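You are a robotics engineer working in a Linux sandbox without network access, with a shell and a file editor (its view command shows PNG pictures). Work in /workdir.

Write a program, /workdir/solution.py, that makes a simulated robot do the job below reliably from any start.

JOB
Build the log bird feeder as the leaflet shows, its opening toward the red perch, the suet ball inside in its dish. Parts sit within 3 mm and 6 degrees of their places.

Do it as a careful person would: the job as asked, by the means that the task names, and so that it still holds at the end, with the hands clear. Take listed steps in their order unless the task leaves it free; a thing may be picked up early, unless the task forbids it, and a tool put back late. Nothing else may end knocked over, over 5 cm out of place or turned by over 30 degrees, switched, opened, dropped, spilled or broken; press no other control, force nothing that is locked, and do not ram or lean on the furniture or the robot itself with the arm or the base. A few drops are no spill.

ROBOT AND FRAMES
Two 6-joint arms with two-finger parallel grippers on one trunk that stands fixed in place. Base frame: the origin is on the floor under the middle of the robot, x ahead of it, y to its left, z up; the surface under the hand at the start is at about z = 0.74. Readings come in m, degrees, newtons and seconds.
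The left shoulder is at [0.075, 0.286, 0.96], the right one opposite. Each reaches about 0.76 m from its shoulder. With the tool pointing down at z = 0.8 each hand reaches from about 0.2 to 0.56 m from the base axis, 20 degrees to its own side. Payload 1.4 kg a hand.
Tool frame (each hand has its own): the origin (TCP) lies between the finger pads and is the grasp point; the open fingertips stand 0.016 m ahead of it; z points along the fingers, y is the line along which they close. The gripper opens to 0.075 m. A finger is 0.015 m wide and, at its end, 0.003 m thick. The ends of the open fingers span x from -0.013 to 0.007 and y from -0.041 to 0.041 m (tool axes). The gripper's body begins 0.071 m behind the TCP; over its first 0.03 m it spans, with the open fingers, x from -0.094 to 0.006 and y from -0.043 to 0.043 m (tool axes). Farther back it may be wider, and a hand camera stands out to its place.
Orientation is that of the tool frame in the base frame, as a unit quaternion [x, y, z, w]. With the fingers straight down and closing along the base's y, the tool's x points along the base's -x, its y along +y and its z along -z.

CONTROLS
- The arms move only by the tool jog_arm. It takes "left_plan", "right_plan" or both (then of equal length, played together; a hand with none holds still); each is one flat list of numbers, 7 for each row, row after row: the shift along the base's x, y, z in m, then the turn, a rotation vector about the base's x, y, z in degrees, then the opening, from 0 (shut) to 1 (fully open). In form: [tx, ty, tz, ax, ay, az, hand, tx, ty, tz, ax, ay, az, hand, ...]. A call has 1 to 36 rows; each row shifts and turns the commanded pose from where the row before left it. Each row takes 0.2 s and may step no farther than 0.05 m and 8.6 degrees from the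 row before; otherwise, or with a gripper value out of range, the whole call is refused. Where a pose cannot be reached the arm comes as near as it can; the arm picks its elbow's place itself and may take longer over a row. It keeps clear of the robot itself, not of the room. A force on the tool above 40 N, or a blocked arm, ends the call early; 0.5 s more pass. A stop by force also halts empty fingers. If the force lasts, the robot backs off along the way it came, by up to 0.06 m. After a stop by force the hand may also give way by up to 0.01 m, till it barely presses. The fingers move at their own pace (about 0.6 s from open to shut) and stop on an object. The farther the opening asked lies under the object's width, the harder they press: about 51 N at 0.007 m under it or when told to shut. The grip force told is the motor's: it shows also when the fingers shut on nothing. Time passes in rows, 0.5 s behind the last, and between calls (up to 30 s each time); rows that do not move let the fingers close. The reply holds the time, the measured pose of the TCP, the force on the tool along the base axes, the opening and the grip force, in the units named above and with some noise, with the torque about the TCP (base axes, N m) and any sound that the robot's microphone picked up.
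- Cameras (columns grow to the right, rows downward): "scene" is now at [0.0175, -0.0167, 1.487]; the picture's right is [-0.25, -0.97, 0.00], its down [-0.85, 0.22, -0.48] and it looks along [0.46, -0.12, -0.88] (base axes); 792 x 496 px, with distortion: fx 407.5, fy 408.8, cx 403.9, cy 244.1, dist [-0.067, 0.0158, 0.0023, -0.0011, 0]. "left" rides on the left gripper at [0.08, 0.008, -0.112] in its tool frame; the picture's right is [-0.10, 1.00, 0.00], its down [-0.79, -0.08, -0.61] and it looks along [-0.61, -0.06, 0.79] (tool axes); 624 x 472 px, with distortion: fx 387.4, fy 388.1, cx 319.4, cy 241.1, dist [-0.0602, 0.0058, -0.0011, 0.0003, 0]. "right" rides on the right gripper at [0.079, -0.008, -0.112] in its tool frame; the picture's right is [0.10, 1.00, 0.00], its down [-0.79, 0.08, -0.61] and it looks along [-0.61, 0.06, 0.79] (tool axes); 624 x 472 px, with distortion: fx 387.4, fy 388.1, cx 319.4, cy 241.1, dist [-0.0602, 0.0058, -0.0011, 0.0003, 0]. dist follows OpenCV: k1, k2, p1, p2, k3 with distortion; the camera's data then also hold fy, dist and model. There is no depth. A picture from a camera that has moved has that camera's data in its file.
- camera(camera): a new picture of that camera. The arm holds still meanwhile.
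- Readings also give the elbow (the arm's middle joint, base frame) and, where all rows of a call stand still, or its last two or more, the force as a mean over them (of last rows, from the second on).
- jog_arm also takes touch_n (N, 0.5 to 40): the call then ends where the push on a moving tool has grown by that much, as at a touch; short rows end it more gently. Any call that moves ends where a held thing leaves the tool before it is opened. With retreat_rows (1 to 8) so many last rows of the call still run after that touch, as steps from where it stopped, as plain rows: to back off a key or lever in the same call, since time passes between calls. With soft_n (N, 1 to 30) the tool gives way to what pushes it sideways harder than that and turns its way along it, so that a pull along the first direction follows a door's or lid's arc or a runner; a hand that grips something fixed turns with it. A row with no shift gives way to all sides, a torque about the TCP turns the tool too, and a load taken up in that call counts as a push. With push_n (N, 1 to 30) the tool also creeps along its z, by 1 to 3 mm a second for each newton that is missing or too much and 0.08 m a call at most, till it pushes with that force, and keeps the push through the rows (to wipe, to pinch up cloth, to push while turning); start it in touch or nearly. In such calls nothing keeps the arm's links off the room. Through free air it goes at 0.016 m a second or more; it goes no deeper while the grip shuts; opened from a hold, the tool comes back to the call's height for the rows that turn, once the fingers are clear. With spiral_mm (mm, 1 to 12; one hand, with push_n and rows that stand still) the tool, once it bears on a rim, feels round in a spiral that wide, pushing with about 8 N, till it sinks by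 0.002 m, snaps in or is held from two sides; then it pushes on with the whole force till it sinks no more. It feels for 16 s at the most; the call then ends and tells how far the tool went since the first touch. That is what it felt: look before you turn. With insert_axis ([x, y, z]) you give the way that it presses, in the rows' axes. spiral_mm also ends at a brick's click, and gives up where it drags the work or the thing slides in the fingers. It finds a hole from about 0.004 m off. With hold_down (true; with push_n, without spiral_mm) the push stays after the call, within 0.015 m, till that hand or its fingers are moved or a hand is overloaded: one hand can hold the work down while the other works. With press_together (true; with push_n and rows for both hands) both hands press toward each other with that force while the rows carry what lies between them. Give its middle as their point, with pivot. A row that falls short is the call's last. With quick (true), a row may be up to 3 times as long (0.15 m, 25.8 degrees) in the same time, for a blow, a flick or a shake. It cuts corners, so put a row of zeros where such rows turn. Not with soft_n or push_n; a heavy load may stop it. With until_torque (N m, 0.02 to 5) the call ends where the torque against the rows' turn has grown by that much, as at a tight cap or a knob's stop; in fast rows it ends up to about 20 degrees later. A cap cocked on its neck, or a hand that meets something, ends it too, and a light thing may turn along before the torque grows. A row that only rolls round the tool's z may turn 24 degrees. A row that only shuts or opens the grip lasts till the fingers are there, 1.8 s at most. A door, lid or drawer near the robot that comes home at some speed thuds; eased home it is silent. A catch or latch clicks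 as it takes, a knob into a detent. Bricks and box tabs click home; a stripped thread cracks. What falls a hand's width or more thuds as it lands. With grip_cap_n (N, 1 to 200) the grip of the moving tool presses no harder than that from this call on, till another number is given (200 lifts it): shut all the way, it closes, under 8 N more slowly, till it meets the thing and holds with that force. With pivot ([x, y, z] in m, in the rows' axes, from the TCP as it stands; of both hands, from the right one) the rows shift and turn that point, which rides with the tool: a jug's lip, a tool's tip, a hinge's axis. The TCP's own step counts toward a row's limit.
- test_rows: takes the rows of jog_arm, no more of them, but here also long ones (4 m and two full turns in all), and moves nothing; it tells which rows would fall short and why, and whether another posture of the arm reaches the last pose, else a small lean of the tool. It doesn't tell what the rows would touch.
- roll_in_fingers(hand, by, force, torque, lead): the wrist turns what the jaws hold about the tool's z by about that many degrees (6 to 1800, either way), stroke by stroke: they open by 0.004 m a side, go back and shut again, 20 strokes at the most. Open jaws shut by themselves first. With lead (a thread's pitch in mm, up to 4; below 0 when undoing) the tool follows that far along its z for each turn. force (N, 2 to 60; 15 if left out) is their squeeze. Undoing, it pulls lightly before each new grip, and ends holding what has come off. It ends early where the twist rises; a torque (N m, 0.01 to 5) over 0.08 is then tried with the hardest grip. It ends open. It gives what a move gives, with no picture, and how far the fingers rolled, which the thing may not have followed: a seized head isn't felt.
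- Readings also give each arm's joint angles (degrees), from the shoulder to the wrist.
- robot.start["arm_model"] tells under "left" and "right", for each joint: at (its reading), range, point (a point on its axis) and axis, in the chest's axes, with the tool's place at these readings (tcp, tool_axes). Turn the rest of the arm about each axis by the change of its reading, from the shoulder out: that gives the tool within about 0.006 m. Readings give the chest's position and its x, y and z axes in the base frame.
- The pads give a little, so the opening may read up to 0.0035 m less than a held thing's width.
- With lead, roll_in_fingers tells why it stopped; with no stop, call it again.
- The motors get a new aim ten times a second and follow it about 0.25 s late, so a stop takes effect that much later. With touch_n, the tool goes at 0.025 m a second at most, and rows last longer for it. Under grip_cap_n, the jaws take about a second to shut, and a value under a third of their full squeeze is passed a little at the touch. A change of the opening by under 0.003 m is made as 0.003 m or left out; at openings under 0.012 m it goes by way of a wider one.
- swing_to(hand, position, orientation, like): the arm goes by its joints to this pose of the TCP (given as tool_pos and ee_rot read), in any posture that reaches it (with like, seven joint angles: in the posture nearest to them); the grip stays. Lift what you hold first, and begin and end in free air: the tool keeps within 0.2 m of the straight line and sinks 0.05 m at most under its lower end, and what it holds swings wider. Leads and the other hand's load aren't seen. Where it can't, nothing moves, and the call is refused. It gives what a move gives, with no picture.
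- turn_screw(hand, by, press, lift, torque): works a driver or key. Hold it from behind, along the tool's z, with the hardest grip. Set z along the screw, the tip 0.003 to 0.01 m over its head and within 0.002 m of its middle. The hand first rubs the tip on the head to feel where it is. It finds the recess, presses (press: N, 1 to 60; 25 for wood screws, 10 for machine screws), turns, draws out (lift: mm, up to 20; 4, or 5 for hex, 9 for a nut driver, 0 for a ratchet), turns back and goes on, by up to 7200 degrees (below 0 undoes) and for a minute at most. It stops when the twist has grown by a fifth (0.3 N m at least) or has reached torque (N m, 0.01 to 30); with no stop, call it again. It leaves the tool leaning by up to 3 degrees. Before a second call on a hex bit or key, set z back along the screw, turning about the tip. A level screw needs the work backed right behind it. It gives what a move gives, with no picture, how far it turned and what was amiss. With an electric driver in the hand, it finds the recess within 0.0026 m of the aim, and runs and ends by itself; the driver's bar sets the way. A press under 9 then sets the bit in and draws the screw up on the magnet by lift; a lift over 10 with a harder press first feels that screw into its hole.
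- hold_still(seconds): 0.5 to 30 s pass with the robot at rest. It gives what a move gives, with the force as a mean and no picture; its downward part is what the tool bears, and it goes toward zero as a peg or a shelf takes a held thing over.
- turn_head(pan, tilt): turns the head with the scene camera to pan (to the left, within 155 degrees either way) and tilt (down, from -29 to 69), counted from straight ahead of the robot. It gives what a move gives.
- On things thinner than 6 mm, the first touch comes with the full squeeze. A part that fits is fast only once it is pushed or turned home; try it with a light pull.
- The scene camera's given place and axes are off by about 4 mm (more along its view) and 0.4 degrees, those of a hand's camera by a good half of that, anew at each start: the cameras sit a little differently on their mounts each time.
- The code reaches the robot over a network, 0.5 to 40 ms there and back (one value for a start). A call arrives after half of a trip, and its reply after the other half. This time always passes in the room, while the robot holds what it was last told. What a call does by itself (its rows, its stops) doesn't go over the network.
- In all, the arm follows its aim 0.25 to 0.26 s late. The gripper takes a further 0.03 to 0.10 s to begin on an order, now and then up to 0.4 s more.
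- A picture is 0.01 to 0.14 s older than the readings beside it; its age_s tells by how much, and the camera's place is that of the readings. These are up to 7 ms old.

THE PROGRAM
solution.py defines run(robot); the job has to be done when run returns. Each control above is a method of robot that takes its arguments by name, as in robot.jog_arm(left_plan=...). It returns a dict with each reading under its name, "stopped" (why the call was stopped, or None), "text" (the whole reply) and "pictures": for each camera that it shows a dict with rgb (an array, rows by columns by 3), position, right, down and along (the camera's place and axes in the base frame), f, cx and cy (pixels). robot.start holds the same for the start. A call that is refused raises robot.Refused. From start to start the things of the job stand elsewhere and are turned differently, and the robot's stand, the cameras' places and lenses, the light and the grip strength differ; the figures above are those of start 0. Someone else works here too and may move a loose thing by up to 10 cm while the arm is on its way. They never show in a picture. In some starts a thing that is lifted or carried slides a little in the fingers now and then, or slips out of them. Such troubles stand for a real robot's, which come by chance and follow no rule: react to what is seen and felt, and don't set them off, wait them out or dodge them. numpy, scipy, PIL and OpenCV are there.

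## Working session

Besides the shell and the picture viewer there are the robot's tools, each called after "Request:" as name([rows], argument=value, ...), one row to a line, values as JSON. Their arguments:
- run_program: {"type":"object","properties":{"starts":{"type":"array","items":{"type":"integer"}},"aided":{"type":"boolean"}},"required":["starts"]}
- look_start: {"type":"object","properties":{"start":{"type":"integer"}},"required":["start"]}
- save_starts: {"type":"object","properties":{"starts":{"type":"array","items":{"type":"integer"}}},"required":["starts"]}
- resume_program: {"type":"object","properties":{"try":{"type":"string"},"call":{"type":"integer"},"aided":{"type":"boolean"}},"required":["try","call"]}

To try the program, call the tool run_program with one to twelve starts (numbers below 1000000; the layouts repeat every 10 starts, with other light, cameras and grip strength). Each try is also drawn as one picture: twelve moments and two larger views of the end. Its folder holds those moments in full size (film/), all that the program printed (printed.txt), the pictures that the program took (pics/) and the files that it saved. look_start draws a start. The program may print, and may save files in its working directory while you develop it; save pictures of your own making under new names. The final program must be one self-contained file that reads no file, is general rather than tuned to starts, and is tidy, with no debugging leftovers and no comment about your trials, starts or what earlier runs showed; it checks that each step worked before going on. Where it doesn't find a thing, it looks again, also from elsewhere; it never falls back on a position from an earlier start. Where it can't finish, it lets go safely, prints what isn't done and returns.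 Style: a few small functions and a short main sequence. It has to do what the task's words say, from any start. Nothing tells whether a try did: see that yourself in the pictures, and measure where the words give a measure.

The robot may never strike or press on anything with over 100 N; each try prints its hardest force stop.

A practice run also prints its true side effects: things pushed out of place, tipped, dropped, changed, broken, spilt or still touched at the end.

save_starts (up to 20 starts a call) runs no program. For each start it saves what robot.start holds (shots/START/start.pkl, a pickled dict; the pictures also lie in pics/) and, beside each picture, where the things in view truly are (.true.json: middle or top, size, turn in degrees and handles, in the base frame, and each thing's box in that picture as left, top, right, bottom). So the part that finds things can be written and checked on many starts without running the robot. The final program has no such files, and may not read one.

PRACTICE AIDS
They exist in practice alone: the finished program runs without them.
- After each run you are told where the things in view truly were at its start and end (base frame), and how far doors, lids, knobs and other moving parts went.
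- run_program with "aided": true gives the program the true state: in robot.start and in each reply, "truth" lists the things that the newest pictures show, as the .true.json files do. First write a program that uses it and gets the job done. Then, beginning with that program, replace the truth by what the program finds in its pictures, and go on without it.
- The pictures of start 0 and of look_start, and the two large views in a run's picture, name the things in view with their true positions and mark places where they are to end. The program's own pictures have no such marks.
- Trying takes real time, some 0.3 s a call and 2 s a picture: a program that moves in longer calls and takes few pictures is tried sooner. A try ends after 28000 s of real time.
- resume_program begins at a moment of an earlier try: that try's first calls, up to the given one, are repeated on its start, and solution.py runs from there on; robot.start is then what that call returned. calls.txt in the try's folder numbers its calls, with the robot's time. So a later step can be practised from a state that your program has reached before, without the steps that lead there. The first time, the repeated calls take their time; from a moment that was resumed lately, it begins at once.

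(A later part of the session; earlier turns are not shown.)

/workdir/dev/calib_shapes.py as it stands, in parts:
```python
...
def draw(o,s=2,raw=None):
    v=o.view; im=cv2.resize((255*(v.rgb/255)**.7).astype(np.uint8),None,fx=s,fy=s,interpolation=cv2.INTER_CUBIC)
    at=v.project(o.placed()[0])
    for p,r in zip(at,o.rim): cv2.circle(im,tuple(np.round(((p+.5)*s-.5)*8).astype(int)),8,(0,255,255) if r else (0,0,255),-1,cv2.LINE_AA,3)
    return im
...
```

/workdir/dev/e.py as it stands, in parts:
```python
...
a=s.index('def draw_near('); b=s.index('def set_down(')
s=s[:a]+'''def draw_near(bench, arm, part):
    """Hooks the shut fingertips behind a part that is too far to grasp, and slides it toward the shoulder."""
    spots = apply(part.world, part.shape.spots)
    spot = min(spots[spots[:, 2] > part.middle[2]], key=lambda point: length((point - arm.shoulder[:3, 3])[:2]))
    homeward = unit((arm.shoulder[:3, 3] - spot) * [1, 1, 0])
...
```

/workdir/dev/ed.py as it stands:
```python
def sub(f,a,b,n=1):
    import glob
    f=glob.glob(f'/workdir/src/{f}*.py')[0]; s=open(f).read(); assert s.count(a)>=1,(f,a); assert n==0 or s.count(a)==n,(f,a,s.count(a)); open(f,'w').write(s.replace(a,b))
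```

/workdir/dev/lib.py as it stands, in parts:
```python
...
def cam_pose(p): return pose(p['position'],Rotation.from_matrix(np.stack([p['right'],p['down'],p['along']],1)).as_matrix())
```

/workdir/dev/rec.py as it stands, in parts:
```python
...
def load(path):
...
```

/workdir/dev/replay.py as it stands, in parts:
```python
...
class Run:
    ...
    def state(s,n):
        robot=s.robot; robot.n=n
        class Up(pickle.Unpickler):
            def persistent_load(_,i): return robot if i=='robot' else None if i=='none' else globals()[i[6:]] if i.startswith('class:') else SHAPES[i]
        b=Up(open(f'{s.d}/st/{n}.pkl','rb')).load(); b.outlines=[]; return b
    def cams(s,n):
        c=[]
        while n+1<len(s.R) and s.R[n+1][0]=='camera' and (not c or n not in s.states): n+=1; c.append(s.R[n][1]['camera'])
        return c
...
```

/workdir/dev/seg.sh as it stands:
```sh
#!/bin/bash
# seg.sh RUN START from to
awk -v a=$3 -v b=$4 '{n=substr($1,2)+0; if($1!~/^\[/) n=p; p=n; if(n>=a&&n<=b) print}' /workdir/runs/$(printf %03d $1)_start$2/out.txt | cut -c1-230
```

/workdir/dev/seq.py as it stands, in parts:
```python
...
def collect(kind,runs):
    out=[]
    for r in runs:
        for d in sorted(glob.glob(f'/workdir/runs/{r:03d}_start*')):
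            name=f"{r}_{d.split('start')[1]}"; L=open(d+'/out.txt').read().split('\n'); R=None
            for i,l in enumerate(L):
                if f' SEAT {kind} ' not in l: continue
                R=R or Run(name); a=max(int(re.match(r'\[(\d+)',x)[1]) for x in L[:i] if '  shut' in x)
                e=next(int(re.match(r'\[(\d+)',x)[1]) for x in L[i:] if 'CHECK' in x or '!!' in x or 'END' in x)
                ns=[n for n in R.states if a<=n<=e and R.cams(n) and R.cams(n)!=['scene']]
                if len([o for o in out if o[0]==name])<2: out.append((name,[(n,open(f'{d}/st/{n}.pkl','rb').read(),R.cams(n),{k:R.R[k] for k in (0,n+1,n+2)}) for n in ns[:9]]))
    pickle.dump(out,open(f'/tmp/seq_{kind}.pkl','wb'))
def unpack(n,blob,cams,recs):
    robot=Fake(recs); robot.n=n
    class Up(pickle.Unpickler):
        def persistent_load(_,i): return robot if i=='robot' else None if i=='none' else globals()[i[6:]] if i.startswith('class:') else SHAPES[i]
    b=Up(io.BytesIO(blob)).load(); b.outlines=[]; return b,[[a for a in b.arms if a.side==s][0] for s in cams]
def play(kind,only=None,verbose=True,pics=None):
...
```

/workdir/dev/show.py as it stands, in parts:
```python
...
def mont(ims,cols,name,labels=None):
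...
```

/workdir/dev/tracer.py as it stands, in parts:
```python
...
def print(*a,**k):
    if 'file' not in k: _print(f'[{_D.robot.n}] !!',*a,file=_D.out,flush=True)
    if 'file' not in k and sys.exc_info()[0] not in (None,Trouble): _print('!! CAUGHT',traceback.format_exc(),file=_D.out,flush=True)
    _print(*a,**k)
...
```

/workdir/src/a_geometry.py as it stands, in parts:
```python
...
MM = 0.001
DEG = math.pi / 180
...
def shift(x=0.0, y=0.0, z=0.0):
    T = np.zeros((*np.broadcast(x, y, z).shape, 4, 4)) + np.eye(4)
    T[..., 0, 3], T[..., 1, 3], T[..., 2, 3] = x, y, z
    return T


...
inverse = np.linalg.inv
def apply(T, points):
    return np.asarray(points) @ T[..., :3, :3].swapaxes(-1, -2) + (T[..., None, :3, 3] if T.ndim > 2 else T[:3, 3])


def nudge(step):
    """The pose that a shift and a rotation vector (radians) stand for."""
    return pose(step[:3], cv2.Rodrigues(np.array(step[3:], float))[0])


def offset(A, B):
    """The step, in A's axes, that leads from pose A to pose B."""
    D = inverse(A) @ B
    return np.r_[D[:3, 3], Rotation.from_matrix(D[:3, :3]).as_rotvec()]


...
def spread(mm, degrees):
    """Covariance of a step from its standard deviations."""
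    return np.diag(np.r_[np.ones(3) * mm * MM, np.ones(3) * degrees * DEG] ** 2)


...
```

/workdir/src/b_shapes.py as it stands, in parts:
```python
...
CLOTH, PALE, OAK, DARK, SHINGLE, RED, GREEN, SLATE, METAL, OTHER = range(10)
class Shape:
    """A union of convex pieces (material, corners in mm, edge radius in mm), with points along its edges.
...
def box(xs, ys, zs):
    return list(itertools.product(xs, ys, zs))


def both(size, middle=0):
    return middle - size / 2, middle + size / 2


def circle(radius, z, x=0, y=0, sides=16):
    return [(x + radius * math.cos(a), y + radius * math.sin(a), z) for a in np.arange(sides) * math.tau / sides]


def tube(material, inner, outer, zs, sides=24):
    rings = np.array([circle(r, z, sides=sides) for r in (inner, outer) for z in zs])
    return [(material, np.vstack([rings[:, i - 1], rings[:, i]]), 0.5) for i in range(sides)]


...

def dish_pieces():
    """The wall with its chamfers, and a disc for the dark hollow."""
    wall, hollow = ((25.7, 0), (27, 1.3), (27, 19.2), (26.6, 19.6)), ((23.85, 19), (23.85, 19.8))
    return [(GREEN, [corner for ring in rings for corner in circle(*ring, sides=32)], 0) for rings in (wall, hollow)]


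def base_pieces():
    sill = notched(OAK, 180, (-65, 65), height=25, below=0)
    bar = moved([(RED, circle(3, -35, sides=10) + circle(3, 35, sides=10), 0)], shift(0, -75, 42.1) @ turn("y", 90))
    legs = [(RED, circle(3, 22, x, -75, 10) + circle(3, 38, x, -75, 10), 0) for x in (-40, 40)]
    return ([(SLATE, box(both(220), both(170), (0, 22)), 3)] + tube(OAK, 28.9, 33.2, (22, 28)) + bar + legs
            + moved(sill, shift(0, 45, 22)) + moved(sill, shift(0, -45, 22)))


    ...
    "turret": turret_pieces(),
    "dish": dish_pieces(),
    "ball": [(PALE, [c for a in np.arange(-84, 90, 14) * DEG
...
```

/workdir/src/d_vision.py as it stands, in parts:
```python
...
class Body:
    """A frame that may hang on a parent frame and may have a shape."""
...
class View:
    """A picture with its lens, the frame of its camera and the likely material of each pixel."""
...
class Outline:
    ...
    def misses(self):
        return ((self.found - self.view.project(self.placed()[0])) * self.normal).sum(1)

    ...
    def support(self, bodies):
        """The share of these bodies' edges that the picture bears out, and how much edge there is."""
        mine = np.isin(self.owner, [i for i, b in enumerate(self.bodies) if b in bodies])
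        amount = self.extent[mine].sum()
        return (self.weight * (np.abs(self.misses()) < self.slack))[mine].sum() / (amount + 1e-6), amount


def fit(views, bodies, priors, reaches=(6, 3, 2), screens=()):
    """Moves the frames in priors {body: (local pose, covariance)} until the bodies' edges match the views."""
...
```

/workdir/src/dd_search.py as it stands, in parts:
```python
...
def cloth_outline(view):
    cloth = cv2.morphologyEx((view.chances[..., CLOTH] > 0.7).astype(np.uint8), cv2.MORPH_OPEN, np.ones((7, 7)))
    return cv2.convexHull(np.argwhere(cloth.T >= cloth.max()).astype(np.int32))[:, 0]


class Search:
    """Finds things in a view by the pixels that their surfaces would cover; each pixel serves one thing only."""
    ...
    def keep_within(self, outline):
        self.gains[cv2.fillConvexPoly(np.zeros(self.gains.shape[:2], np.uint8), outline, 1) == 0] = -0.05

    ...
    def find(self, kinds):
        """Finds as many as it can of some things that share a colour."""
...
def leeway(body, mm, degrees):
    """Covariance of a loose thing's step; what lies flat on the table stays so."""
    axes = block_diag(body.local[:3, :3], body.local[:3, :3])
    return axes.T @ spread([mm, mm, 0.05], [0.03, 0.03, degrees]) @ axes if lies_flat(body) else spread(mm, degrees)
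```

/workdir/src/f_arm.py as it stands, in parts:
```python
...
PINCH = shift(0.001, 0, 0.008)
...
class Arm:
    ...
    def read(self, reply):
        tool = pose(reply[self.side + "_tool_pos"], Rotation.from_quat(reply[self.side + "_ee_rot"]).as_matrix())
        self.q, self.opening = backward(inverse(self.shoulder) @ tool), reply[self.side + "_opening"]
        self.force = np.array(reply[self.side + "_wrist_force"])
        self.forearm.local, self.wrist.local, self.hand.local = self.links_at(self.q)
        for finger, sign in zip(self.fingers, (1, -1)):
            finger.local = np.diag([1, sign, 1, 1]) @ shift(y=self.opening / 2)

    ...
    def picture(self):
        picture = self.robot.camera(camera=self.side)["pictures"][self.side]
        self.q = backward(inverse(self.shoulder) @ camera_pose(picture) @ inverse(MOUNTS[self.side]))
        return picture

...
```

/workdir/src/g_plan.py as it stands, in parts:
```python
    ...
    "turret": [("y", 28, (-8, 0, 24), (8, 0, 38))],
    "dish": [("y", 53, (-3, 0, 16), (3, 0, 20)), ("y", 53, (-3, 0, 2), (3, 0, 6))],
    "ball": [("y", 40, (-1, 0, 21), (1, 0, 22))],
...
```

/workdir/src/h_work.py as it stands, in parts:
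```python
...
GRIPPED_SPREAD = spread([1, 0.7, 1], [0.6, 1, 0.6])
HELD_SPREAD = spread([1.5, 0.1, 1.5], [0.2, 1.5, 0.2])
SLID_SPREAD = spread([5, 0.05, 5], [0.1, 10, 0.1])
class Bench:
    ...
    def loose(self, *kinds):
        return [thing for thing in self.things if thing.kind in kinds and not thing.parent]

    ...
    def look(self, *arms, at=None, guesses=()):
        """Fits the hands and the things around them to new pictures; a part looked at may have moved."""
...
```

View /workdir/view/a.png

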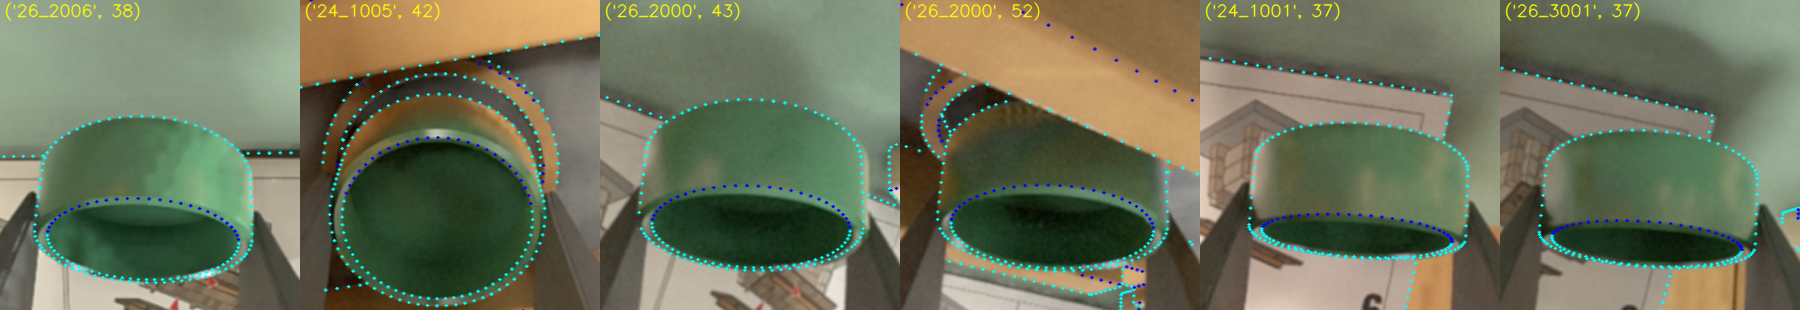

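```bash
cd /workdir/dev; export OMP_NUM_THREADS=1; python - <<'E'
from ed import sub
sub('d_','''rise * (self.brighter[:, None] + (glossy & ~border)) < -0.5''','''rise * (self.brighter[:, None] - (glossy & ~border & self.rim[:, None])) < -0.5''')
E
cat > t2.py <<'E'
from seq import *
V=[]
for name,seq in pickle.load(open('/tmp/seq_dish.pkl','rb')):
    b,arms=unpack(*seq[0]); arm=b.holder; v=View(arm.picture(),arm.camera); V.append((name,v,arm,b.limbs))
def mk(outer,inner,h,r):
    return Shape([(m,c,r) for m,c,_ in tube(GREEN,inner,outer,(0,h),32)]+[(GREEN,circle(25,.5)+circle(25,3),0)])
def ev(p,starts=((0,0),)):
    S=mk(*p); out=[]; O=[]
    for name,v,arm,limbs in V:
        arm.held.shape=S; best=None; T0=arm.pinch.local
        for dx,dz in starts:
            arm.pinch.local=T0@shift(dx*MM,0,dz*MM)
            o,_=fit([v],[arm.held],{arm.pinch:(PINCH,spread([5,.7,5],[.6,1,.6]))},(8,4,2),limbs); s=o[0].support([arm.held])
            w=o[0].weight; q=(w*np.exp(-(o[0].misses()/.8)**2)).sum()/o[0].extent.sum()
            if best is None or q>best[0]: best=(q,arm.pinch.local,draw(o[0],1.5)[90:400,330:630])
        arm.pinch.local=best[1]; out.append(np.r_[best[0],offset(PINCH,best[1])*U]); O.append(best[2])
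    return np.array(out),O
p=[27,24,20,.8]
st=[(0,0),(1.2,.9),(-1.2,-.9),(2.4,1.8),(-2.4,-1.8)]
o,_=ev(p,st); print(o.mean(0),o.std(0))
for it in range(2):
  for i,ds in ((1,(-.4,.4)),(2,(-.6,.6)),(3,(-.4,.4))):
    res=[]
    for d in (*ds,0):
        q=list(p); q[i]+=d
        o,_=ev(q); res.append((o[:,0].mean(),q,o))
    sc,p,o=max(res,key=lambda r:r[0]); print(np.array([r[0] for r in res])*100,np.round(p,1),o.mean(0),flush=True)
  o,O=ev(p,st[:3])
print(o[:,0]); mont([O[i] for i in (1,5,7,12,14,15)],6,'a')
E
time python t2.py
```

```text
[ 0.3  -1.59  0.09  0.26  0.26 -0.65 -0.05] [0.06 2.09 0.17 3.14 0.64 1.24 0.12]
[28.57 27.92 29.6 ] [27.  24.  20.   0.8] [ 0.3  -1.6   0.1   0.28  0.25 -0.64 -0.05]
[29.52 27.61 29.76] [27.  24.  20.   0.8] [ 0.3  -1.6   0.1   0.28  0.23 -0.63 -0.04]
[28.79 28.84 29.67] [27.  24.  20.   0.8] [ 0.3  -1.6   0.1   0.28  0.24 -0.63 -0.04]
[28.59 27.33 29.55] [27.  24.  20.   0.8] [ 0.3  -1.6   0.1   0.27  0.25 -0.65 -0.05]
[29.59 27.63 29.63] [27.  24.  20.   0.8] [ 0.3  -1.61  0.1   0.3   0.24 -0.64 -0.04]
[28.82 28.92 29.76] [27.  24.  20.   0.8] [ 0.3  -1.6   0.1   0.28  0.23 -0.63 -0.04]
[0.35 0.25 0.43 0.26 0.23 0.27 0.34 0.29 0.31 0.23 0.22 0.29 0.32 0.25 0.4  0.21 0.31 0.27 0.34 0.37 0.32]
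real	0m16.426s
user	0m16.160s
sys	0m0.610s
```

View /workdir/view/a.png

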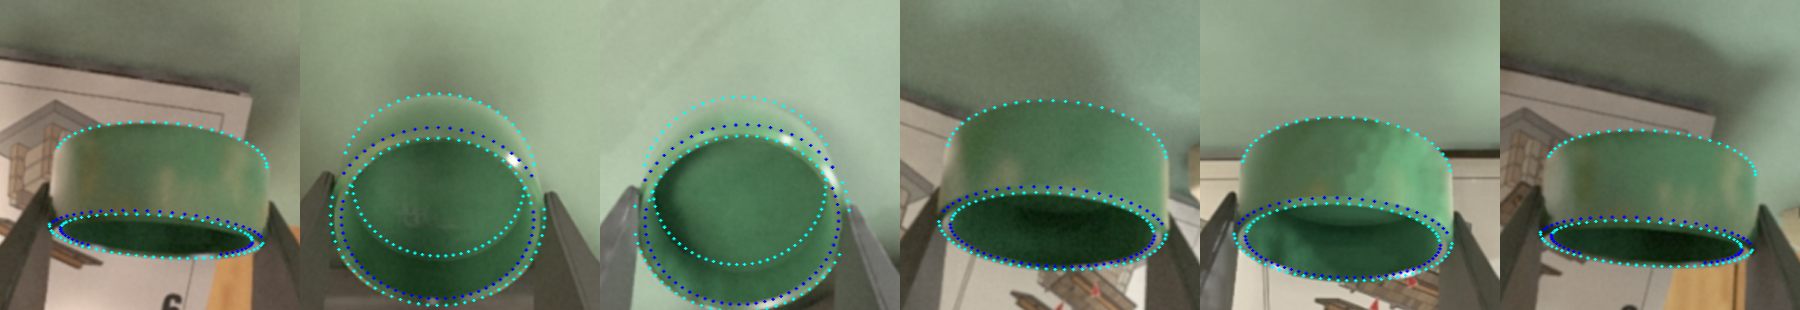

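```bash
cd /workdir/dev; export OMP_NUM_THREADS=1; python - <<'E'
from ed import sub
s=open('../src/b_shapes.py').read(); a=s.index('def dish_pieces'); b=s.index('def base_pieces'); open('../src/b_shapes.py','w').write(s[:a]+s[b:])
sub('b','''    "dish": dish_pieces(),''','''    "dish": tube(GREEN, 24.1, 27.1, (0, 20), 0.8) + [(GREEN, circle(25.5, 0) + circle(25.5, 3), 0)],''')
sub('b','''def tube(material, inner, outer, zs, sides=24):''','''def tube(material, inner, outer, zs, radius=0.5, sides=24):''')
sub('b','''rings[:, i]]), 0.5) for''','''rings[:, i]]), radius) for''')
sub('g','''"dish": [("y", 53, (-3, 0, 16), (3, 0, 20)), ("y", 53, (-3, 0, 2), (3, 0, 6))],''','''"dish": [("y", 54, (-3, 0, 16), (3, 0, 20)), ("y", 54, (-3, 0, 2), (3, 0, 6))],''')
E
cat > t.py <<'E'
from seq import *
play('dish')
E
time python t.py; cat det.py
```

```text
24_1000 41 5 mean [-4.7  0.  -5.3 -0.1 -0.2  0. ] sd [0.3 0.  0.3 0.1 0.4 0.1] sup [0.54 0.46]
24_1001 37 6 mean [-1.4  0.2 -2.9  0.   1.5  0.1] sd [0.8 0.  1.1 0.  1.2 0. ] sup [0.47 0.41]
24_1002 39 9 mean [-0.1  0.1 -2.1 -0.1 -0.8  0.1] sd [0.3 0.  0.4 0.  0.4 0. ] sup [0.54 0.37]
24_1003 36 5 mean [-2.9 -0.2 -1.7  1.1  1.3 -0.6] sd [0.3 0.  0.4 0.  0.2 0. ] sup [0.47 0.56]
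24_1004 90 9 mean [-0.4 -0.6  2.6  1.4  1.2 -0.1] sd [0.4 0.  0.2 0.1 1.5 0. ] sup [0.52 0.54]
24_1005 36 4 mean [-1.1 -0.1 -0.6  0.5 -0.2  0. ] sd [0.2 0.  0.2 0.1 0.7 0. ] sup [0.5  0.49]
24_1006 38 5 mean [-0.3  0.2 -3.8  0.2  0.8 -0. ] sd [0.4 0.  0.7 0.1 0.3 0. ] sup [0.49 0.46]
24_1007 69 5 mean [-3.5 -0.3  6.2  1.6 -1.7  0. ] sd [1.  0.1 1.2 0.1 0.5 0. ] sup [0.43 0.54]
24_1008 72 5 mean [-2.5 -0.1  5.1 -0.2 -0.5 -0. ] sd [0.3 0.1 0.3 0.1 0.6 0. ] sup [0.5  0.64]
24_1009 86 6 mean [-2.7 -0.4  5.   0.8 -0.2  0. ] sd [0.4 0.  0.3 0.1 0.9 0. ] sup [0.44 0.6 ]
24_1015 36 4 mean [-4.5 -0.2  5.2  0.9 -0.4  0. ] sd [0.3 0.1 0.2 0.1 0.5 0. ] sup [0.46 0.52]
24_1019 95 8 mean [ 0.3  0.1  3.8 -0.1  0.1  0. ] sd [0.2 0.  0.2 0.  0.7 0. ] sup [0.5  0.48]
26_2000 43 9 mean [ 3.   0.  -2.7  0.4  0.7 -0.2] sd [0.3 0.1 0.3 0.1 0.2 0. ] sup [0.58 0.28]
26_2000 137 4 mean [-1.4  0.1 -0.7 -0.  -0.6  0.1] sd [0.5 0.  0.4 0.1 1.4 0. ] sup [0.49 0.53]
26_2006 38 7 mean [ 1.3  0.  -2.3  0.5  0.6 -0.3] sd [0.3 0.  0.4 0.  0.2 0. ] sup [0.64 0.53]
26_3001 37 6 mean [-4.  -0.  -2.4 -0.1 -0.1  0.1] sd [0.7 0.  1.1 0.1 1.4 0.1] sup [0.36 0.32]
26_3002 38 4 mean [-1.4  0.1 -1.7 -0.1  1.5  0.1] sd [0.3 0.  0.3 0.  0.2 0. ] sup [0.59 0.32]
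26_3003 38 5 mean [ 0.6  0.1 -2.7  0.3  0.5 -0. ] sd [0.5 0.  0.6 0.  0.4 0. ] sup [0.61 0.55]
26_3004 75 6 mean [-0.  -0.  -0.9  0.  -0.4 -0.1] sd [0.3 0.  0.3 0.1 0.4 0. ] sup [0.52 0.56]
26_3005 38 7 mean [-3.7 -0.   4.1 -0.6 -0.9  0. ] sd [0.8 0.  0.3 0.1 2.  0. ] sup [0.47 0.52]
26_3007 54 5 mean [ 3.4  0.1 -4.4  0.2  2.3 -0.2] sd [0.3 0.  0.4 0.  0.3 0. ] sup [0.51 0.42]
MEAN [-1.24 -0.04 -0.09  0.31  0.2  -0.04] RMS [2.55 0.2  3.53 0.64 0.97 0.15] 
   SD [0.43 0.04 0.46 0.06 0.69 0.02] sup [0.51 0.48]
from lib import *
S=pickle.load(open('scenes.pkl','rb')); ims=[]; W={}
for s in range(10):
  for k in (0,1):
    t=time.time(); p=S[s][k] if s!=2 else pickle.load(open(f'/workdir/shots/{2+10*k}/start.pkl','rb'))['pictures']['scene']; v=View(p,Body(cam_pose(p))); se=Search(v,[]); B=[]
    for group in (['leaflet'],['base'],['roof']*2,['ridge'],['long']*3+['stub']*2,['gable']*2+['cross']*4+['ball'],['turret'],['dish']):
        B+=se.find(group)
        if group==['leaflet']: se.keep_within(cloth_outline(v))
    t1=time.time()
    pr={b:(b.local,flat_spread(b.local,3,3)) for b in B}
    o,D=fit([v],B,pr,(2,)); tp=true_parts(s); txt=''; E=[]
    for b in B:
        c=[(offset(b.local,T),T) for k,T in tp if k==b.kind]; sp=o[0].support([b])[0]
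        if c:
            e,T=min(c,key=lambda e:length(e[0][:3])); e=e*U; m={'turret':90,'roof':360,'dish':.01}.get(b.kind,180); y=(e[5]+m/2)%m-m/2; E.append((b.local-T)[:2,3]*1e3)
            if length(e[:3])>20 or abs(y)>3 or sp<.5 or b.local[2,2]<.9: txt+=f' {b.kind}:{sp:.2f}/{length(e[:3]):.0f}/{y:.0f}/{b.local[2,2]:.0f}'
        else: txt+=f' {b.kind}:{sp:.2f} {b.local[0,3]:.3f},{b.local[1,3]:.3f},{yaw_of(b.local):.0f}'
    print(s,len(B),f'{t1-t:.1f}',np.median(E,0),np.std(E,0),txt); W[s]=[(b.kind,b.local) for b in B]
pickle.dump(W,open('layouts.pkl','wb'))
real	2m38.508s
user	2m37.571s
sys	0m0.859s
```

```bash
cd /workdir/dev; export OMP_NUM_THREADS=1; python - <<'E'
from ed import sub
sub('g','''("y", 54, (-3, 0, 16), (3, 0, 20))''','''("y", 54, (-3, 0, 15), (3, 0, 18))''')
E
cat > t.py <<'E'
from replay import *
import re
for d in sorted(glob.glob('/workdir/runs/02[46]_start*')):
    name=d[-12:-10]+'_'+d[-4:]; R=Run(name); L=open(d+'/out.txt').read().split('\n')
    n=int(re.match(r'\[(\d+)',next(l for l in L if 'STEP' in l))[1]); b=R.state(n); dish=b.loose('dish')[0]
    p=R.R[3][2]['pictures']['scene']; v=View(p,Body(cam_pose(p))); se=Search(v,[t for t in b.things if t is not dish]+b.limbs); se.keep_within(cloth_outline(v))
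    t=time.time(); f=se.find(['dish']); t=time.time()-t; txt=f'{name} {t:.1f}s'
    for x in f: o=fit([v],[x],{x:(x.local,leeway(x,3,3))},(4,2))[0][0]; txt+=f' head {(x.middle-dish.middle)[:2]*1e3} up{x.local[2,2]:.0f} sup{o.support([x])[0]:.2f}'
    i=next(i for i,l in enumerate(L) if 'PICK dish' in l); n0=int(re.match(r'\[(\d+)',L[i])[1]); n1=int(re.match(r'\[(\d+)',next(l for l in L[i:] if 'shut' in l))[1])
    ns=[n for n in R.states if n0<n<n1]
    for n in ns[:1]+ns[-1:]:
        b=R.state(n); dish=b.loose('dish')[0]; arm=[a for a in b.arms if a.side==R.cams(n)[0]][0]; r0=apply(inverse(arm.hand.world),dish.middle)
        b.look(arm,at=dish if n==ns[0] else None); txt+=f' | {b.support([dish])[0]:.2f} {((apply(inverse(arm.hand.world),dish.middle)-r0)*1e3).round(1)}'
    print(txt,flush=True)
E
time python t.py
```

```text
24_1000 0.3s head [0.98 2.19] up1 sup0.83 | 0.57 [ -2.  -10.3   3.1] | 0.60 [0.2 1.6 0. ]
24_1001 0.2s head [-0.39  0.96] up1 sup0.81 | 0.56 [ 0.   0.1 -0.3] | 0.43 [-0.6  0.1  0.4]
24_1002 0.2s head [0.31 1.71] up1 sup0.81 | 0.56 [-5.   3.6  0.4] | 0.64 [-1.1 -0.7  1.2]
24_1003 0.2s head [-1.21  0.38] up1 sup0.66 | 0.39 [-6.  -0.   3.5] | 0.42 [1.  0.2 4.6]
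24_1004 0.2s head [0.76 1.02] up1 sup0.58 | 0.64 [-0.1 -1.   3.1] | 0.53 [ 1.2 -0.6 -1.1]
24_1005 0.2s head [0.22 2.26] up1 sup0.76 | 0.56 [ 3.6  2.9 -1.2] | 0.59 [ 0.2 -1.   0.1]
24_1006 0.2s head [ 0.26 -0.38] up1 sup0.73 | 0.54 [-0.3  0.4 -1.2] | 0.57 [-0.5  0.4  0.4]
24_1007 0.2s head [-1.06 -0.4 ] up1 sup0.81 | 0.65 [ 0.5 -2.7  2.9] | 0.54 [ 0.1  0.7 -0.8]
24_1008 0.2s head [-1.35  0.93] up1 sup0.78 | 0.61 [ 0.7  5.6 -0.6] | 0.67 [-0.2  0.8  0.1]
24_1009 0.2s head [-0.38  0.95] up1 sup0.85 | 0.75 [-25.3 -75.7  22.3] | 0.52 [0.6 0.8 1.2]
24_1015 0.2s head [-1.13  1.62] up1 sup0.63 | 0.57 [ 5.1 -1.6 -0.7] | 0.59 [-0.9 -0.3  0.3]
24_1019 0.2s head [-1.06  0.28] up1 sup0.77 | 0.62 [ -4.4 -10.8   5.6] | 0.46 [3.6 2.3 0.3]
26_2000 0.2s head [-0.6   2.57] up1 sup0.81 | 0.57 [-1.  -7.   3.3] | 0.58 [1.5 2.3 0.2]
26_2006 0.2s head [-0.97  0.1 ] up1 sup0.81 | 0.57 [ 0.6 -0.2 -0.4] | 0.58 [-1.5 -1.7  0.7]
26_3001 0.2s head [0.45 1.6 ] up1 sup0.88 | 0.66 [ 1.1  3.5 -1.2] | 0.49 [-0.8 -0.2  0.2]
26_3002 0.2s head [-0.29  0.57] up1 sup0.78 | 0.60 [-3.7 -2.2  1.6] | 0.60 [ 0.  -0.5  1.1]
26_3003 0.2s head [0.37 1.36] up1 sup0.73 | 0.52 [-2.8  0.2  4.2] | 0.47 [-1.7  0.1  0.7]
26_3004 0.2s head [-0.82  0.17] up1 sup0.75 | 0.66 [ 4.4 -2.7  3.1] | 0.62 [ 0.3  1.2 -0.3]
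26_3005 0.2s head [-2.09  2.21] up1 sup0.74 | 0.62 [ 3.3 -1.8 -0.6] | 0.63 [-1.4 -0.2  4.1]
26_3007 0.2s head [-0.77 -1.32] up1 sup0.71 | 0.64 [-2.7 -2.5  4.5] | 0.59 [ 0.6  1.3 -1.3]
real	0m30.251s
user	0m26.562s
sys	0m2.791s
```

```bash
cd /workdir/dev; export OMP_NUM_THREADS=1; python - <<'E'
from ed import sub
sub('h','''SLID_SPREAD = spread([5, 0.05, 5], [0.1, 10, 0.1])

''','''SLID_SPREAD = spread([5, 0.05, 5], [0.1, 10, 0.1])


def wobble(part):
    """Covariance of the turret's roll between the fingers, which touch only its thin eaves."""
    axis = part.local[:3, 0] * 3 * DEG * (part.kind == "turret")
    step = np.r_[np.cross(apply(part.local, [0, 0, 0.0425]), axis), axis]
    return np.outer(step, step)

''')
sub('h','freedom = SLID_SPREAD if mover','freedom = SLID_SPREAD + wobble(part) if mover')
sub('h','''    arm.pinch.local, arm.pinch.prior = PINCH, (PINCH, GRIPPED_SPREAD)
    part.local, part.parent, part.prior = inverse(hold.tools @ nudge(miss) @ PINCH), arm.pinch, None
''','''    part.local, part.parent, part.prior = inverse(hold.tools @ nudge(miss) @ PINCH), arm.pinch, None
    arm.pinch.local, arm.pinch.prior = PINCH, (PINCH, GRIPPED_SPREAD + wobble(part))
''')
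sub('h','arm.pinch.prior = arm.pinch.local, HELD_SPREAD','arm.pinch.prior = arm.pinch.local, HELD_SPREAD + wobble(arm.held)')
E
sed -i 's/^def gripped.*/def gripped(part): return GRIPPED_SPREAD+wobble(part)/' seq.py
cat > t.py <<'E'
from seq import *
P={}
play('turret',['24_1000','24_1002','24_1003','24_1005','26_2000','26_3002','26_2006','26_3007'],pics=P)
ks=[min(k for k in P if k[0]==n) for n in ('24_1000','24_1002','26_2000','26_3002','24_1005','24_1003')]
mont([cv2.resize(P[k][0][130:470,380:580],None,fx=1.55,fy=1.55) for k in ks],6,'a',ks)
E
time python t.py
```

```text
24_1000 607 5 mean [ 0.6 -3.1 -0.8  1.9  0.5 -3.7] sd [0.2 0.  0.4 0.  0.1 0. ] sup [0.54 0.63]
24_1002 619 5 mean [-0.8 -0.4 -1.   0.7 -0.6 -0.1] sd [0.2 0.  0.1 0.  0.4 0.1] sup [0.31 0.68]
24_1003 619 5 mean [ 1.7 -2.5 -1.2  3.2  1.6 -0.8] sd [0.3 0.1 0.1 0.1 0.3 0. ] sup [0.55 0.47]
24_1005 549 5 mean [-1.  -2.8  0.2  3.2 -0.5 -2.3] sd [0.2 0.  0.2 0.  0.4 0. ] sup [0.56 0.62]
26_2000 754 9 mean [-0.1 -2.   0.9  1.   1.2 -2.1] sd [0.3 0.1 0.7 0.1 0.3 0.1] sup [0.48 0.56]
26_2000 836 5 mean [-0.5 -0.4 -2.1  0.7 -3.1  0.9] sd [3.  0.8 1.5 0.8 4.2 0.9] sup [0.65 0.57]
26_2006 540 4 mean [ 4.4  0.3 -1.5 -0.3  3.7  0. ] sd [0.3 0.1 0.4 0.1 0.9 0. ] sup [0.54 0.56]
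26_3002 527 5 mean [-3.4 -1.6  0.6  1.2 -1.9 -1.3] sd [0.4 0.  0.4 0.  0.6 0. ] sup [0.34 0.68]
26_3007 565 5 mean [ 1.1  0.5 -0.4 -0.3  0.9  0.3] sd [0.2 0.1 0.1 0.1 0.2 0. ] sup [0.54 0.69]
MEAN [ 0.21 -1.33 -0.6   1.25  0.19 -1.01] RMS [2.04 1.85 1.12 1.76 1.91 1.72] 
   SD [0.54 0.14 0.43 0.14 0.82 0.13] sup [0.5  0.61]
real	1m16.299s
user	1m15.004s
sys	0m1.003s
```

View /workdir/view/a.png

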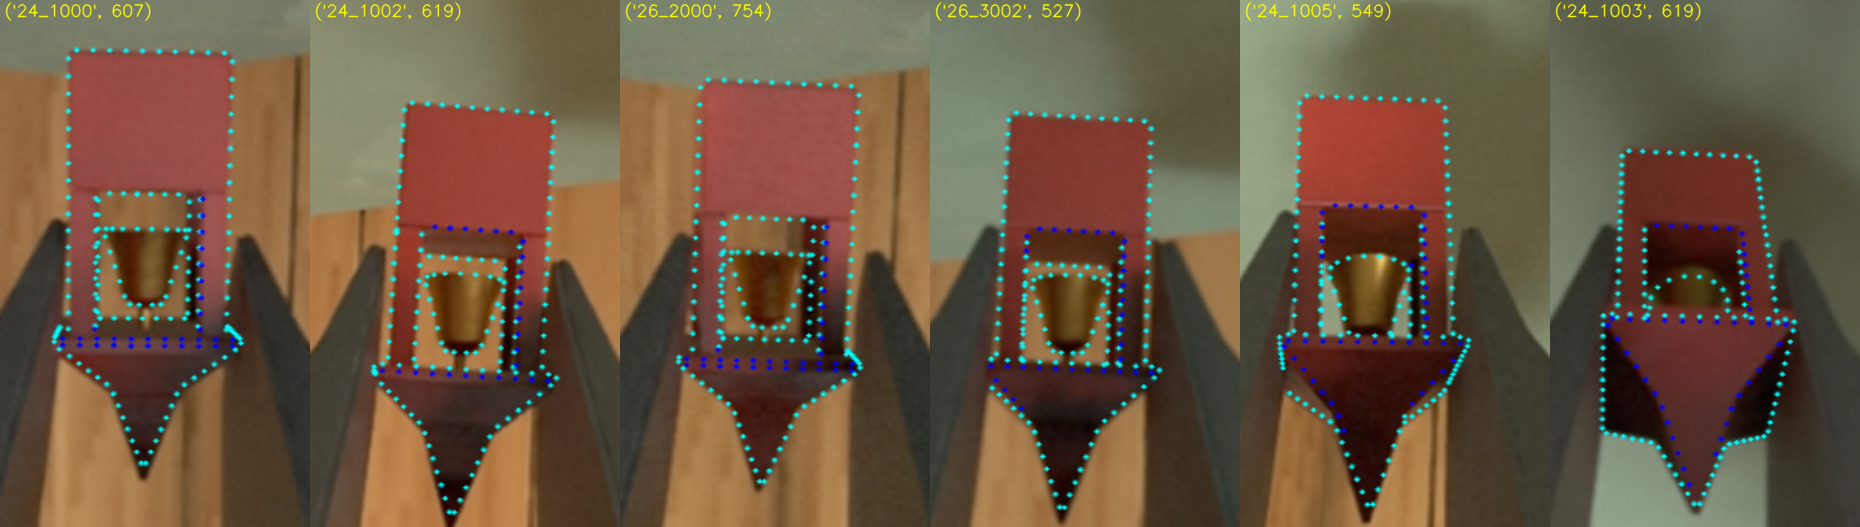

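```bash
cd /workdir/dev; export OMP_NUM_THREADS=1; cat > t2.py <<'E'
from seq import *
V=[]
for name,seq in pickle.load(open('/tmp/seq_turret.pkl','rb')):
    b,arms=unpack(*seq[0]); arm=b.holder; v=View(arm.picture(),arm.camera); V.append((name,v,arm,b.limbs))
def mk(e0,e1,w,wz,ww,bh,pw):
    posts = [(RED, box(both(pw, x), both(pw, y), (bh, e0)), 0) for x in both(24-pw) for y in both(24-pw)]
    waist = box(both(ww), both(ww), [wz])
    return Shape([(RED, box(both(24), both(24), (0, bh)), 0.6), (RED, box(both(w), both(w), (e0, e1)) + waist, 0),
            (RED, waist + [(0, 0, 66)], 0), (OAK, circle(7, 26, sides=8) + circle(3, 38, sides=8), 0), *posts])
def ev(p,starts=((0,0),)):
    S=mk(*p); out=[]; O=[]
    for name,v,arm,limbs in V:
        arm.held.shape=S; best=None; T0=arm.pinch.local
        for dx,dz in starts:
            arm.pinch.local=T0@shift(dx*MM,0,dz*MM)
            o,_=fit([v],[arm.held],{arm.pinch:(PINCH,spread([3,.7,3],[.6,2,.6])+wobble(arm.held))},(8,4,2),limbs); s=o[0].support([arm.held])
            w=o[0].weight; q=(w*np.exp(-(o[0].misses()/.8)**2)).sum()/o[0].extent.sum()
            if best is None or q>best[0]: best=(q,arm.pinch.local)
        arm.pinch.local=best[1]; out.append(np.r_[best[0],offset(PINCH,best[1])*U])
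    return np.array(out)
p=[42,43,28,51,11,20,4]
st=[(0,0),(1.2,.9),(-1.2,-.9),(2,-1.8),(-2,1.8)]
o=ev(p,st); print(o.mean(0),o.std(0))
for it in range(3):
  for i,s in ((1,.6),(0,.6),(2,.5),(3,.7),(4,.7),(5,.4),(6,.4)):
    res=[]
    for d in (-s,s,0):
        q=list(p); q[i]+=d
        if q[1]<=q[0]: continue
        o=ev(q); res.append((o[:,0].mean(),q,o))
    sc,p,o=max(res,key=lambda r:r[0])
  print(np.round(p,1),o.mean(0),flush=True)
E
time python t2.py
```

```text
[ 0.33  0.45 -0.26 -0.87  0.76  0.36 -0.6 ] [0.12 1.31 0.4  1.5  1.21 1.46 1.2 ]
[42.  42.4 28.5 51.  11.7 19.6  4. ] [ 0.35  0.17 -0.23 -0.43  0.74  0.43 -0.59]
[42.  42.4 29.  51.7 12.4 20.   4. ] [ 0.37 -0.16 -0.19  0.48  0.68  0.37 -0.6 ]
[41.4 43.  29.5 51.7 12.4 19.6  4. ] [ 0.39 -0.77 -0.15  1.26  0.71  0.86 -0.63]
real	0m23.594s
user	0m23.105s
sys	0m0.328s
```

```bash
cd /workdir/dev; export OMP_NUM_THREADS=1; sed -i 's/^p=\[42,43,28,51,11,20,4\]/p=[42,43,30,52,12.5,20,4]/' t2.py; python t2.py; python - <<'E'
from ed import sub
sub('b','box(both(11), both(11), [51])','box(both(12.5), both(12.5), [52])')
sub('b','box(both(28), both(28), (42, 43))','box(both(30), both(30), (42, 43))')
E
cat > t.py <<'E'
from seq import *
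play('turret',['24_1000','24_1002','24_1003','24_1005','26_2000','26_3002','26_2006','26_3007'])
E
python t.py; grep -h -A6 "PICK turret" ../runs/02[46]*/out.txt | grep shut | awk '{printf "%s/%s ",$4,$5}'
```

```text
[ 0.38 -0.84 -0.15  1.59  0.72  0.59 -0.63] [0.14 1.46 0.44 1.37 1.2  1.48 1.14]
[42.6 43.  30.  52.  12.5 19.6  4. ] [ 0.38 -0.46 -0.16  1.36  0.69 -0.24 -0.65]
[42.6 43.  30.  52.  12.5 19.6  4. ] [ 0.38 -0.56 -0.16  1.36  0.69 -0.11 -0.63]
[42.6 43.  30.  52.  12.5 19.6  4. ] [ 0.38 -0.56 -0.16  1.36  0.69 -0.11 -0.63]
24_1000 607 5 mean [ 0.6 -3.1 -0.8  2.   0.5 -3.8] sd [0.1 0.  0.2 0.  0.2 0. ] sup [0.58 0.65]
24_1002 619 5 mean [-0.8 -0.4 -0.5  0.4 -0.1 -0.4] sd [0.2 0.  0.2 0.  0.2 0.1] sup [0.33 0.67]
24_1003 619 5 mean [ 1.2 -2.5  0.4  3.1  0.8 -0.8] sd [0.2 0.  0.2 0.  0.1 0. ] sup [0.67 0.48]
24_1005 549 5 mean [-0.9 -2.8  0.6  3.   0.4 -2.2] sd [0.1 0.  0.1 0.  0.3 0. ] sup [0.59 0.62]
26_2000 754 9 mean [-0.5 -1.9  1.7  1.1  0.9 -2.1] sd [0.1 0.  0.3 0.  0.3 0. ] sup [0.51 0.61]
26_2000 836 5 mean [-2.8 -0.2  0.4  0.8 -3.6  0.9] sd [2.5 0.9 2.6 0.9 3.9 0.9] sup [0.54 0.6 ]
26_2006 540 4 mean [ 3.9  0.3 -1.4 -0.2  1.7  0.1] sd [0.4 0.1 0.6 0.1 0.4 0. ] sup [0.61 0.56]
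26_3002 527 5 mean [-3.4 -1.6  0.8  1.4 -1.6 -1.4] sd [0.3 0.  0.3 0.  0.5 0. ] sup [0.36 0.69]
26_3007 565 5 mean [ 0.6  0.5  1.  -0.1  0.6  0.2] sd [0.2 0.1 0.2 0.1 0.2 0. ] sup [0.63 0.71]
MEAN [-0.23 -1.3   0.23  1.27 -0.06 -1.05] RMS [2.08 1.84 0.94 1.72 1.52 1.74] 
   SD [0.44 0.13 0.52 0.13 0.66 0.13] sup [0.54 0.62]
27.3/23.2 27.1/24.2 26.7/21.3 26.9/25.0 27.2/24.6 26.7/21.5 27.4/27.1 27.4/26.2 26.5/22.3 27.3/21.9 26.2/21.9 26.5/21.7 27.3/21.8 25.9/21.3 27.6/23.8 23.6/24.6 23.8/22.3 23.6/24.4 27.2/24.2 26.0/23.4 23.6/23.4 23.6/23.5 25.8/24.2 23.4/24.2 26.4/17.1 26.8/23.1 26.6/23.8 27.4/23.6 27.4/24.2 26.6/24.0 27.4/21.4 26.8/24.9 26.8/24.8 26.6/20.5 27.5/20.6 26.6/25.2 
```

```bash
cd /workdir/dev; export OMP_NUM_THREADS=1; ./seg.sh 26 2000 708 752 | grep look | cut -c1-150; cat hov.py; cat > t.py <<'E'
from replay import *
import replay
R=Run('26_2000')
g=fit.__globals__; ar=g['align_roughly']
def spy(view,bodies,mover,cov,*a):
    T=mover.local; ar(view,bodies,mover,cov,*a); print('   rough',mover.kind,offset(T,mover.local)*U,'sd',np.sqrt(cov.diagonal())*U)
g['align_roughly']=spy
ims=[]
for n in (709,720,722,733,735,737):
    if n not in R.states: continue
    b=R.state(n); arm=b.arms[1]; t=b.loose('turret')[0]; T=arm.hand.local; m=t.middle
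    b.look(arm,at=t); print(n,b.support([t]),offset(T,arm.hand.local)*U,(t.middle-m)*1e3,m*1e3); ims.append(draw(b.outlines[0],1.5)[:300,330:630])
mont(ims,6,'a')
E
python t.py
```

```text
[710 1752s]   look r sup.24 d(-1.8 -1.0 -3.1 -0.4 -0.1 -0.1) part.24/120 err(-36.3 6.1 -29.0 3.9 0.1 1.2) F(-10 2 2) 0.7
[716 1764s]   look r sup.25 d(1.2 0.6 1.2 -0.3 0.1 0.2) part.00/0 err(-43.9 12.0 -131.6 -0.3 13.6 -4.4) F(2 0 2) 0.2
[718 1766s]   look r sup.00 d(-0.5 -0.3 0.7 -0.2 -0.2 -0.3) part.00/0 err(-71.5 -60.2 -86.1 -44.1 14.0 -35.2) F(-4 2 1) 0.3
[721 1779s]   look r sup.56 d(1.8 -0.8 -2.2 0.1 0.4 -0.2) part.56/131 err(-33.7 -3.1 -33.0 -0.1 -0.5 -1.1) F(-0 -0 2) 0.8
[723 1781s]   look r sup.53 d(2.4 -0.2 -0.9 0.1 0.2 -0.2) part.53/143 err(-30.0 -6.4 -28.2 0.4 0.7 -0.6) F(-1 0 1) 0.5
[729 1792s]   look r sup.25 d(-2.5 1.3 1.8 -0.1 -0.4 0.2) part.00/0 err(-39.4 -0.1 -125.4 -8.2 12.9 -6.9) F(-7 1 -1) 0.2
[731 1795s]   look r sup.00 d(-1.3 -0.2 0.8 -0.1 -0.2 -0.1) part.00/0 err(-69.3 -67.8 -68.7 -51.2 12.2 -37.7) F(-8 4 -0) 0.3
[734 1807s]   look r sup.54 d(0.9 -0.1 -1.7 -0.1 0.2 -0.2) part.54/134 err(-37.7 -0.9 -27.5 -1.8 -0.4 -0.6) F(-2 -0 2) 0.5
[736 1809s]   look r sup.54 d(2.9 -0.6 -1.5 -0.2 0.2 -0.2) part.54/141 err(-32.4 -2.0 -26.3 -0.3 0.3 -0.8) F(-1 1 2) 0.4
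[738 1811s]   look r sup.52 d(0.7 0.1 -0.0 0.1 -0.0 -0.1) part.52/144 err(-31.2 -6.1 -23.8 0.4 0.7 -0.6) F(3 -1 0) 0.5
[744 1823s]   look r sup.27 d(-3.5 0.5 2.1 0.1 -0.4 0.3) part.00/0 err(-46.2 -2.8 -104.5 -9.1 8.5 -6.1) F(-7 1 -0) 0.2
[746 1826s]   look r sup.03 d(0.1 0.9 0.8 -0.2 -0.1 -0.1) part.00/0 err(-80.5 -64.0 -70.6 -53.3 12.8 -36.7) F(-2 0 2) 0.2
[749 1839s]   look r sup.48 d(0.1 0.3 -0.8 -0.1 0.1 0.1) part.48/116 err(-41.3 5.1 -28.0 -0.8 -0.2 0.2) F(-1 -0 2) 0.4
[751 1841s]   look r sup.25 d(0.3 -0.8 0.3 -0.1 -0.1 0.1) part.25/143 err(1.6 -1.2 -1.1 0.3 -0.3 0.4) F(-2 -1 2) 0.2
"""hov.py RUN_S[:call,..] : replays the first hover look of each pick (or the given looks)"""
from replay import *
import re
for a in sys.argv[1:]:
    name,_,only=a.partition(':'); run=Run(name); kind=None; out=[]
    for line in open(run.d+'/out.txt'):
        m=re.match(r'\[(\d+) \d+s\] +(\w+) (\w+)',line)
        if not m: continue
        n=int(m[1])
        if m[2]=='PICK': kind=m[3]; first=True
        if m[2]=='look' and kind and (str(n) in only.split(',') if only else first):
            first=False; b=run.state(n-len(m[3])); arms=[b.arms[c=='r'] for c in m[3]]
            part=arms[0].held or min(b.loose(kind),key=lambda p:length(p.middle-arms[0].hand.world[:3,3]+[0,0,.045])); T=part.world
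            if n-len(m[3]) not in run.states: continue
            t=time.time(); b.look(*arms,at=part); d=offset(T,part.world)*U
            bare=b.outlines[0].view.bareness(part)
            if bare>.04 or only: out.append(f'{n}{kind[:2]} {bare:.2f}'.replace('0.','.')+(f' MOVED{d.round()}' if length(d[:3])>4 else '')+(f' {time.time()-t:.1f}s' if only else ''))
    print(name,'; '.join(out),flush=True)
   rough palm [-1.5  -0.92 -2.32 -0.11  0.03 -0.22] sd [1.71 1.62 1.59 0.46 0.47 0.47]
   rough turret [ 0.77 -0.27 -0.    0.01  0.01 -1.11] sd [25.   25.    0.05  0.03  0.03 10.  ]
709 (np.float64(0.32072431250527705), np.float64(116.32832210746196)) [-1.48 -0.83 -2.91 -0.43 -0.07 -0.06] [ 3.42 -3.9  -0.  ] [ 731.09 -547.02  773.12]
   rough palm [ 5.58 -2.38 -1.18  0.34  0.74 -0.09] sd [1.65 1.61 1.58 0.46 0.47 0.46]
   rough turret [ 14.67   3.25  -4.58   3.6  -14.21   2.88] sd [25. 25. 25. 10. 10. 10.]
720 (np.float64(0.5637329131671779), np.float64(130.45129020906757)) [ 1.87 -0.82 -2.57  0.11  0.37 -0.16] [ 8.62 -8.52  1.61] [ 723.85 -540.98  776.3 ]
   rough turret [ 11.22   2.97  -1.58   1.36 -13.22  11.29] sd [25. 25. 25. 10. 10. 10.]
722 (np.float64(0.5593296867643434), np.float64(138.6603707596404)) [ 2.5  -0.27 -1.2   0.08  0.09 -0.2 ] [ 2.59 -2.88  1.68] [ 731.51 -548.1   778.25]
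   rough turret [ 1.64  0.38 -0.28  0.48 -0.28 -1.22] sd [25. 25. 25. 10. 10. 10.]
733 (np.float64(0.5953784173081947), np.float64(129.476644464463)) [ 0.85 -0.06 -1.74 -0.07  0.23 -0.15] [ 5.15 -5.58 -0.2 ] [ 727.07 -541.5   776.4 ]
   rough turret [ 2.92  0.22  0.74  0.45 -7.28  0.07] sd [25. 25. 25. 10. 10. 10.]
735 (np.float64(0.5632404655255039), np.float64(127.44749697137732)) [ 3.01 -0.63 -1.84 -0.13  0.2  -0.19] [ 2.98 -3.3   1.73] [ 732.1  -546.96  776.21]
   rough turret [  9.72   1.87   1.58   1.4  -21.02   7.6 ] sd [25. 25. 25. 10. 10. 10.]
737 (np.float64(0.5415441112510043), np.float64(139.3842307334395)) [ 0.72  0.13 -0.13  0.11 -0.08 -0.09] [ 0.46 -0.85  0.76] [ 734.88 -550.    778.01]
```

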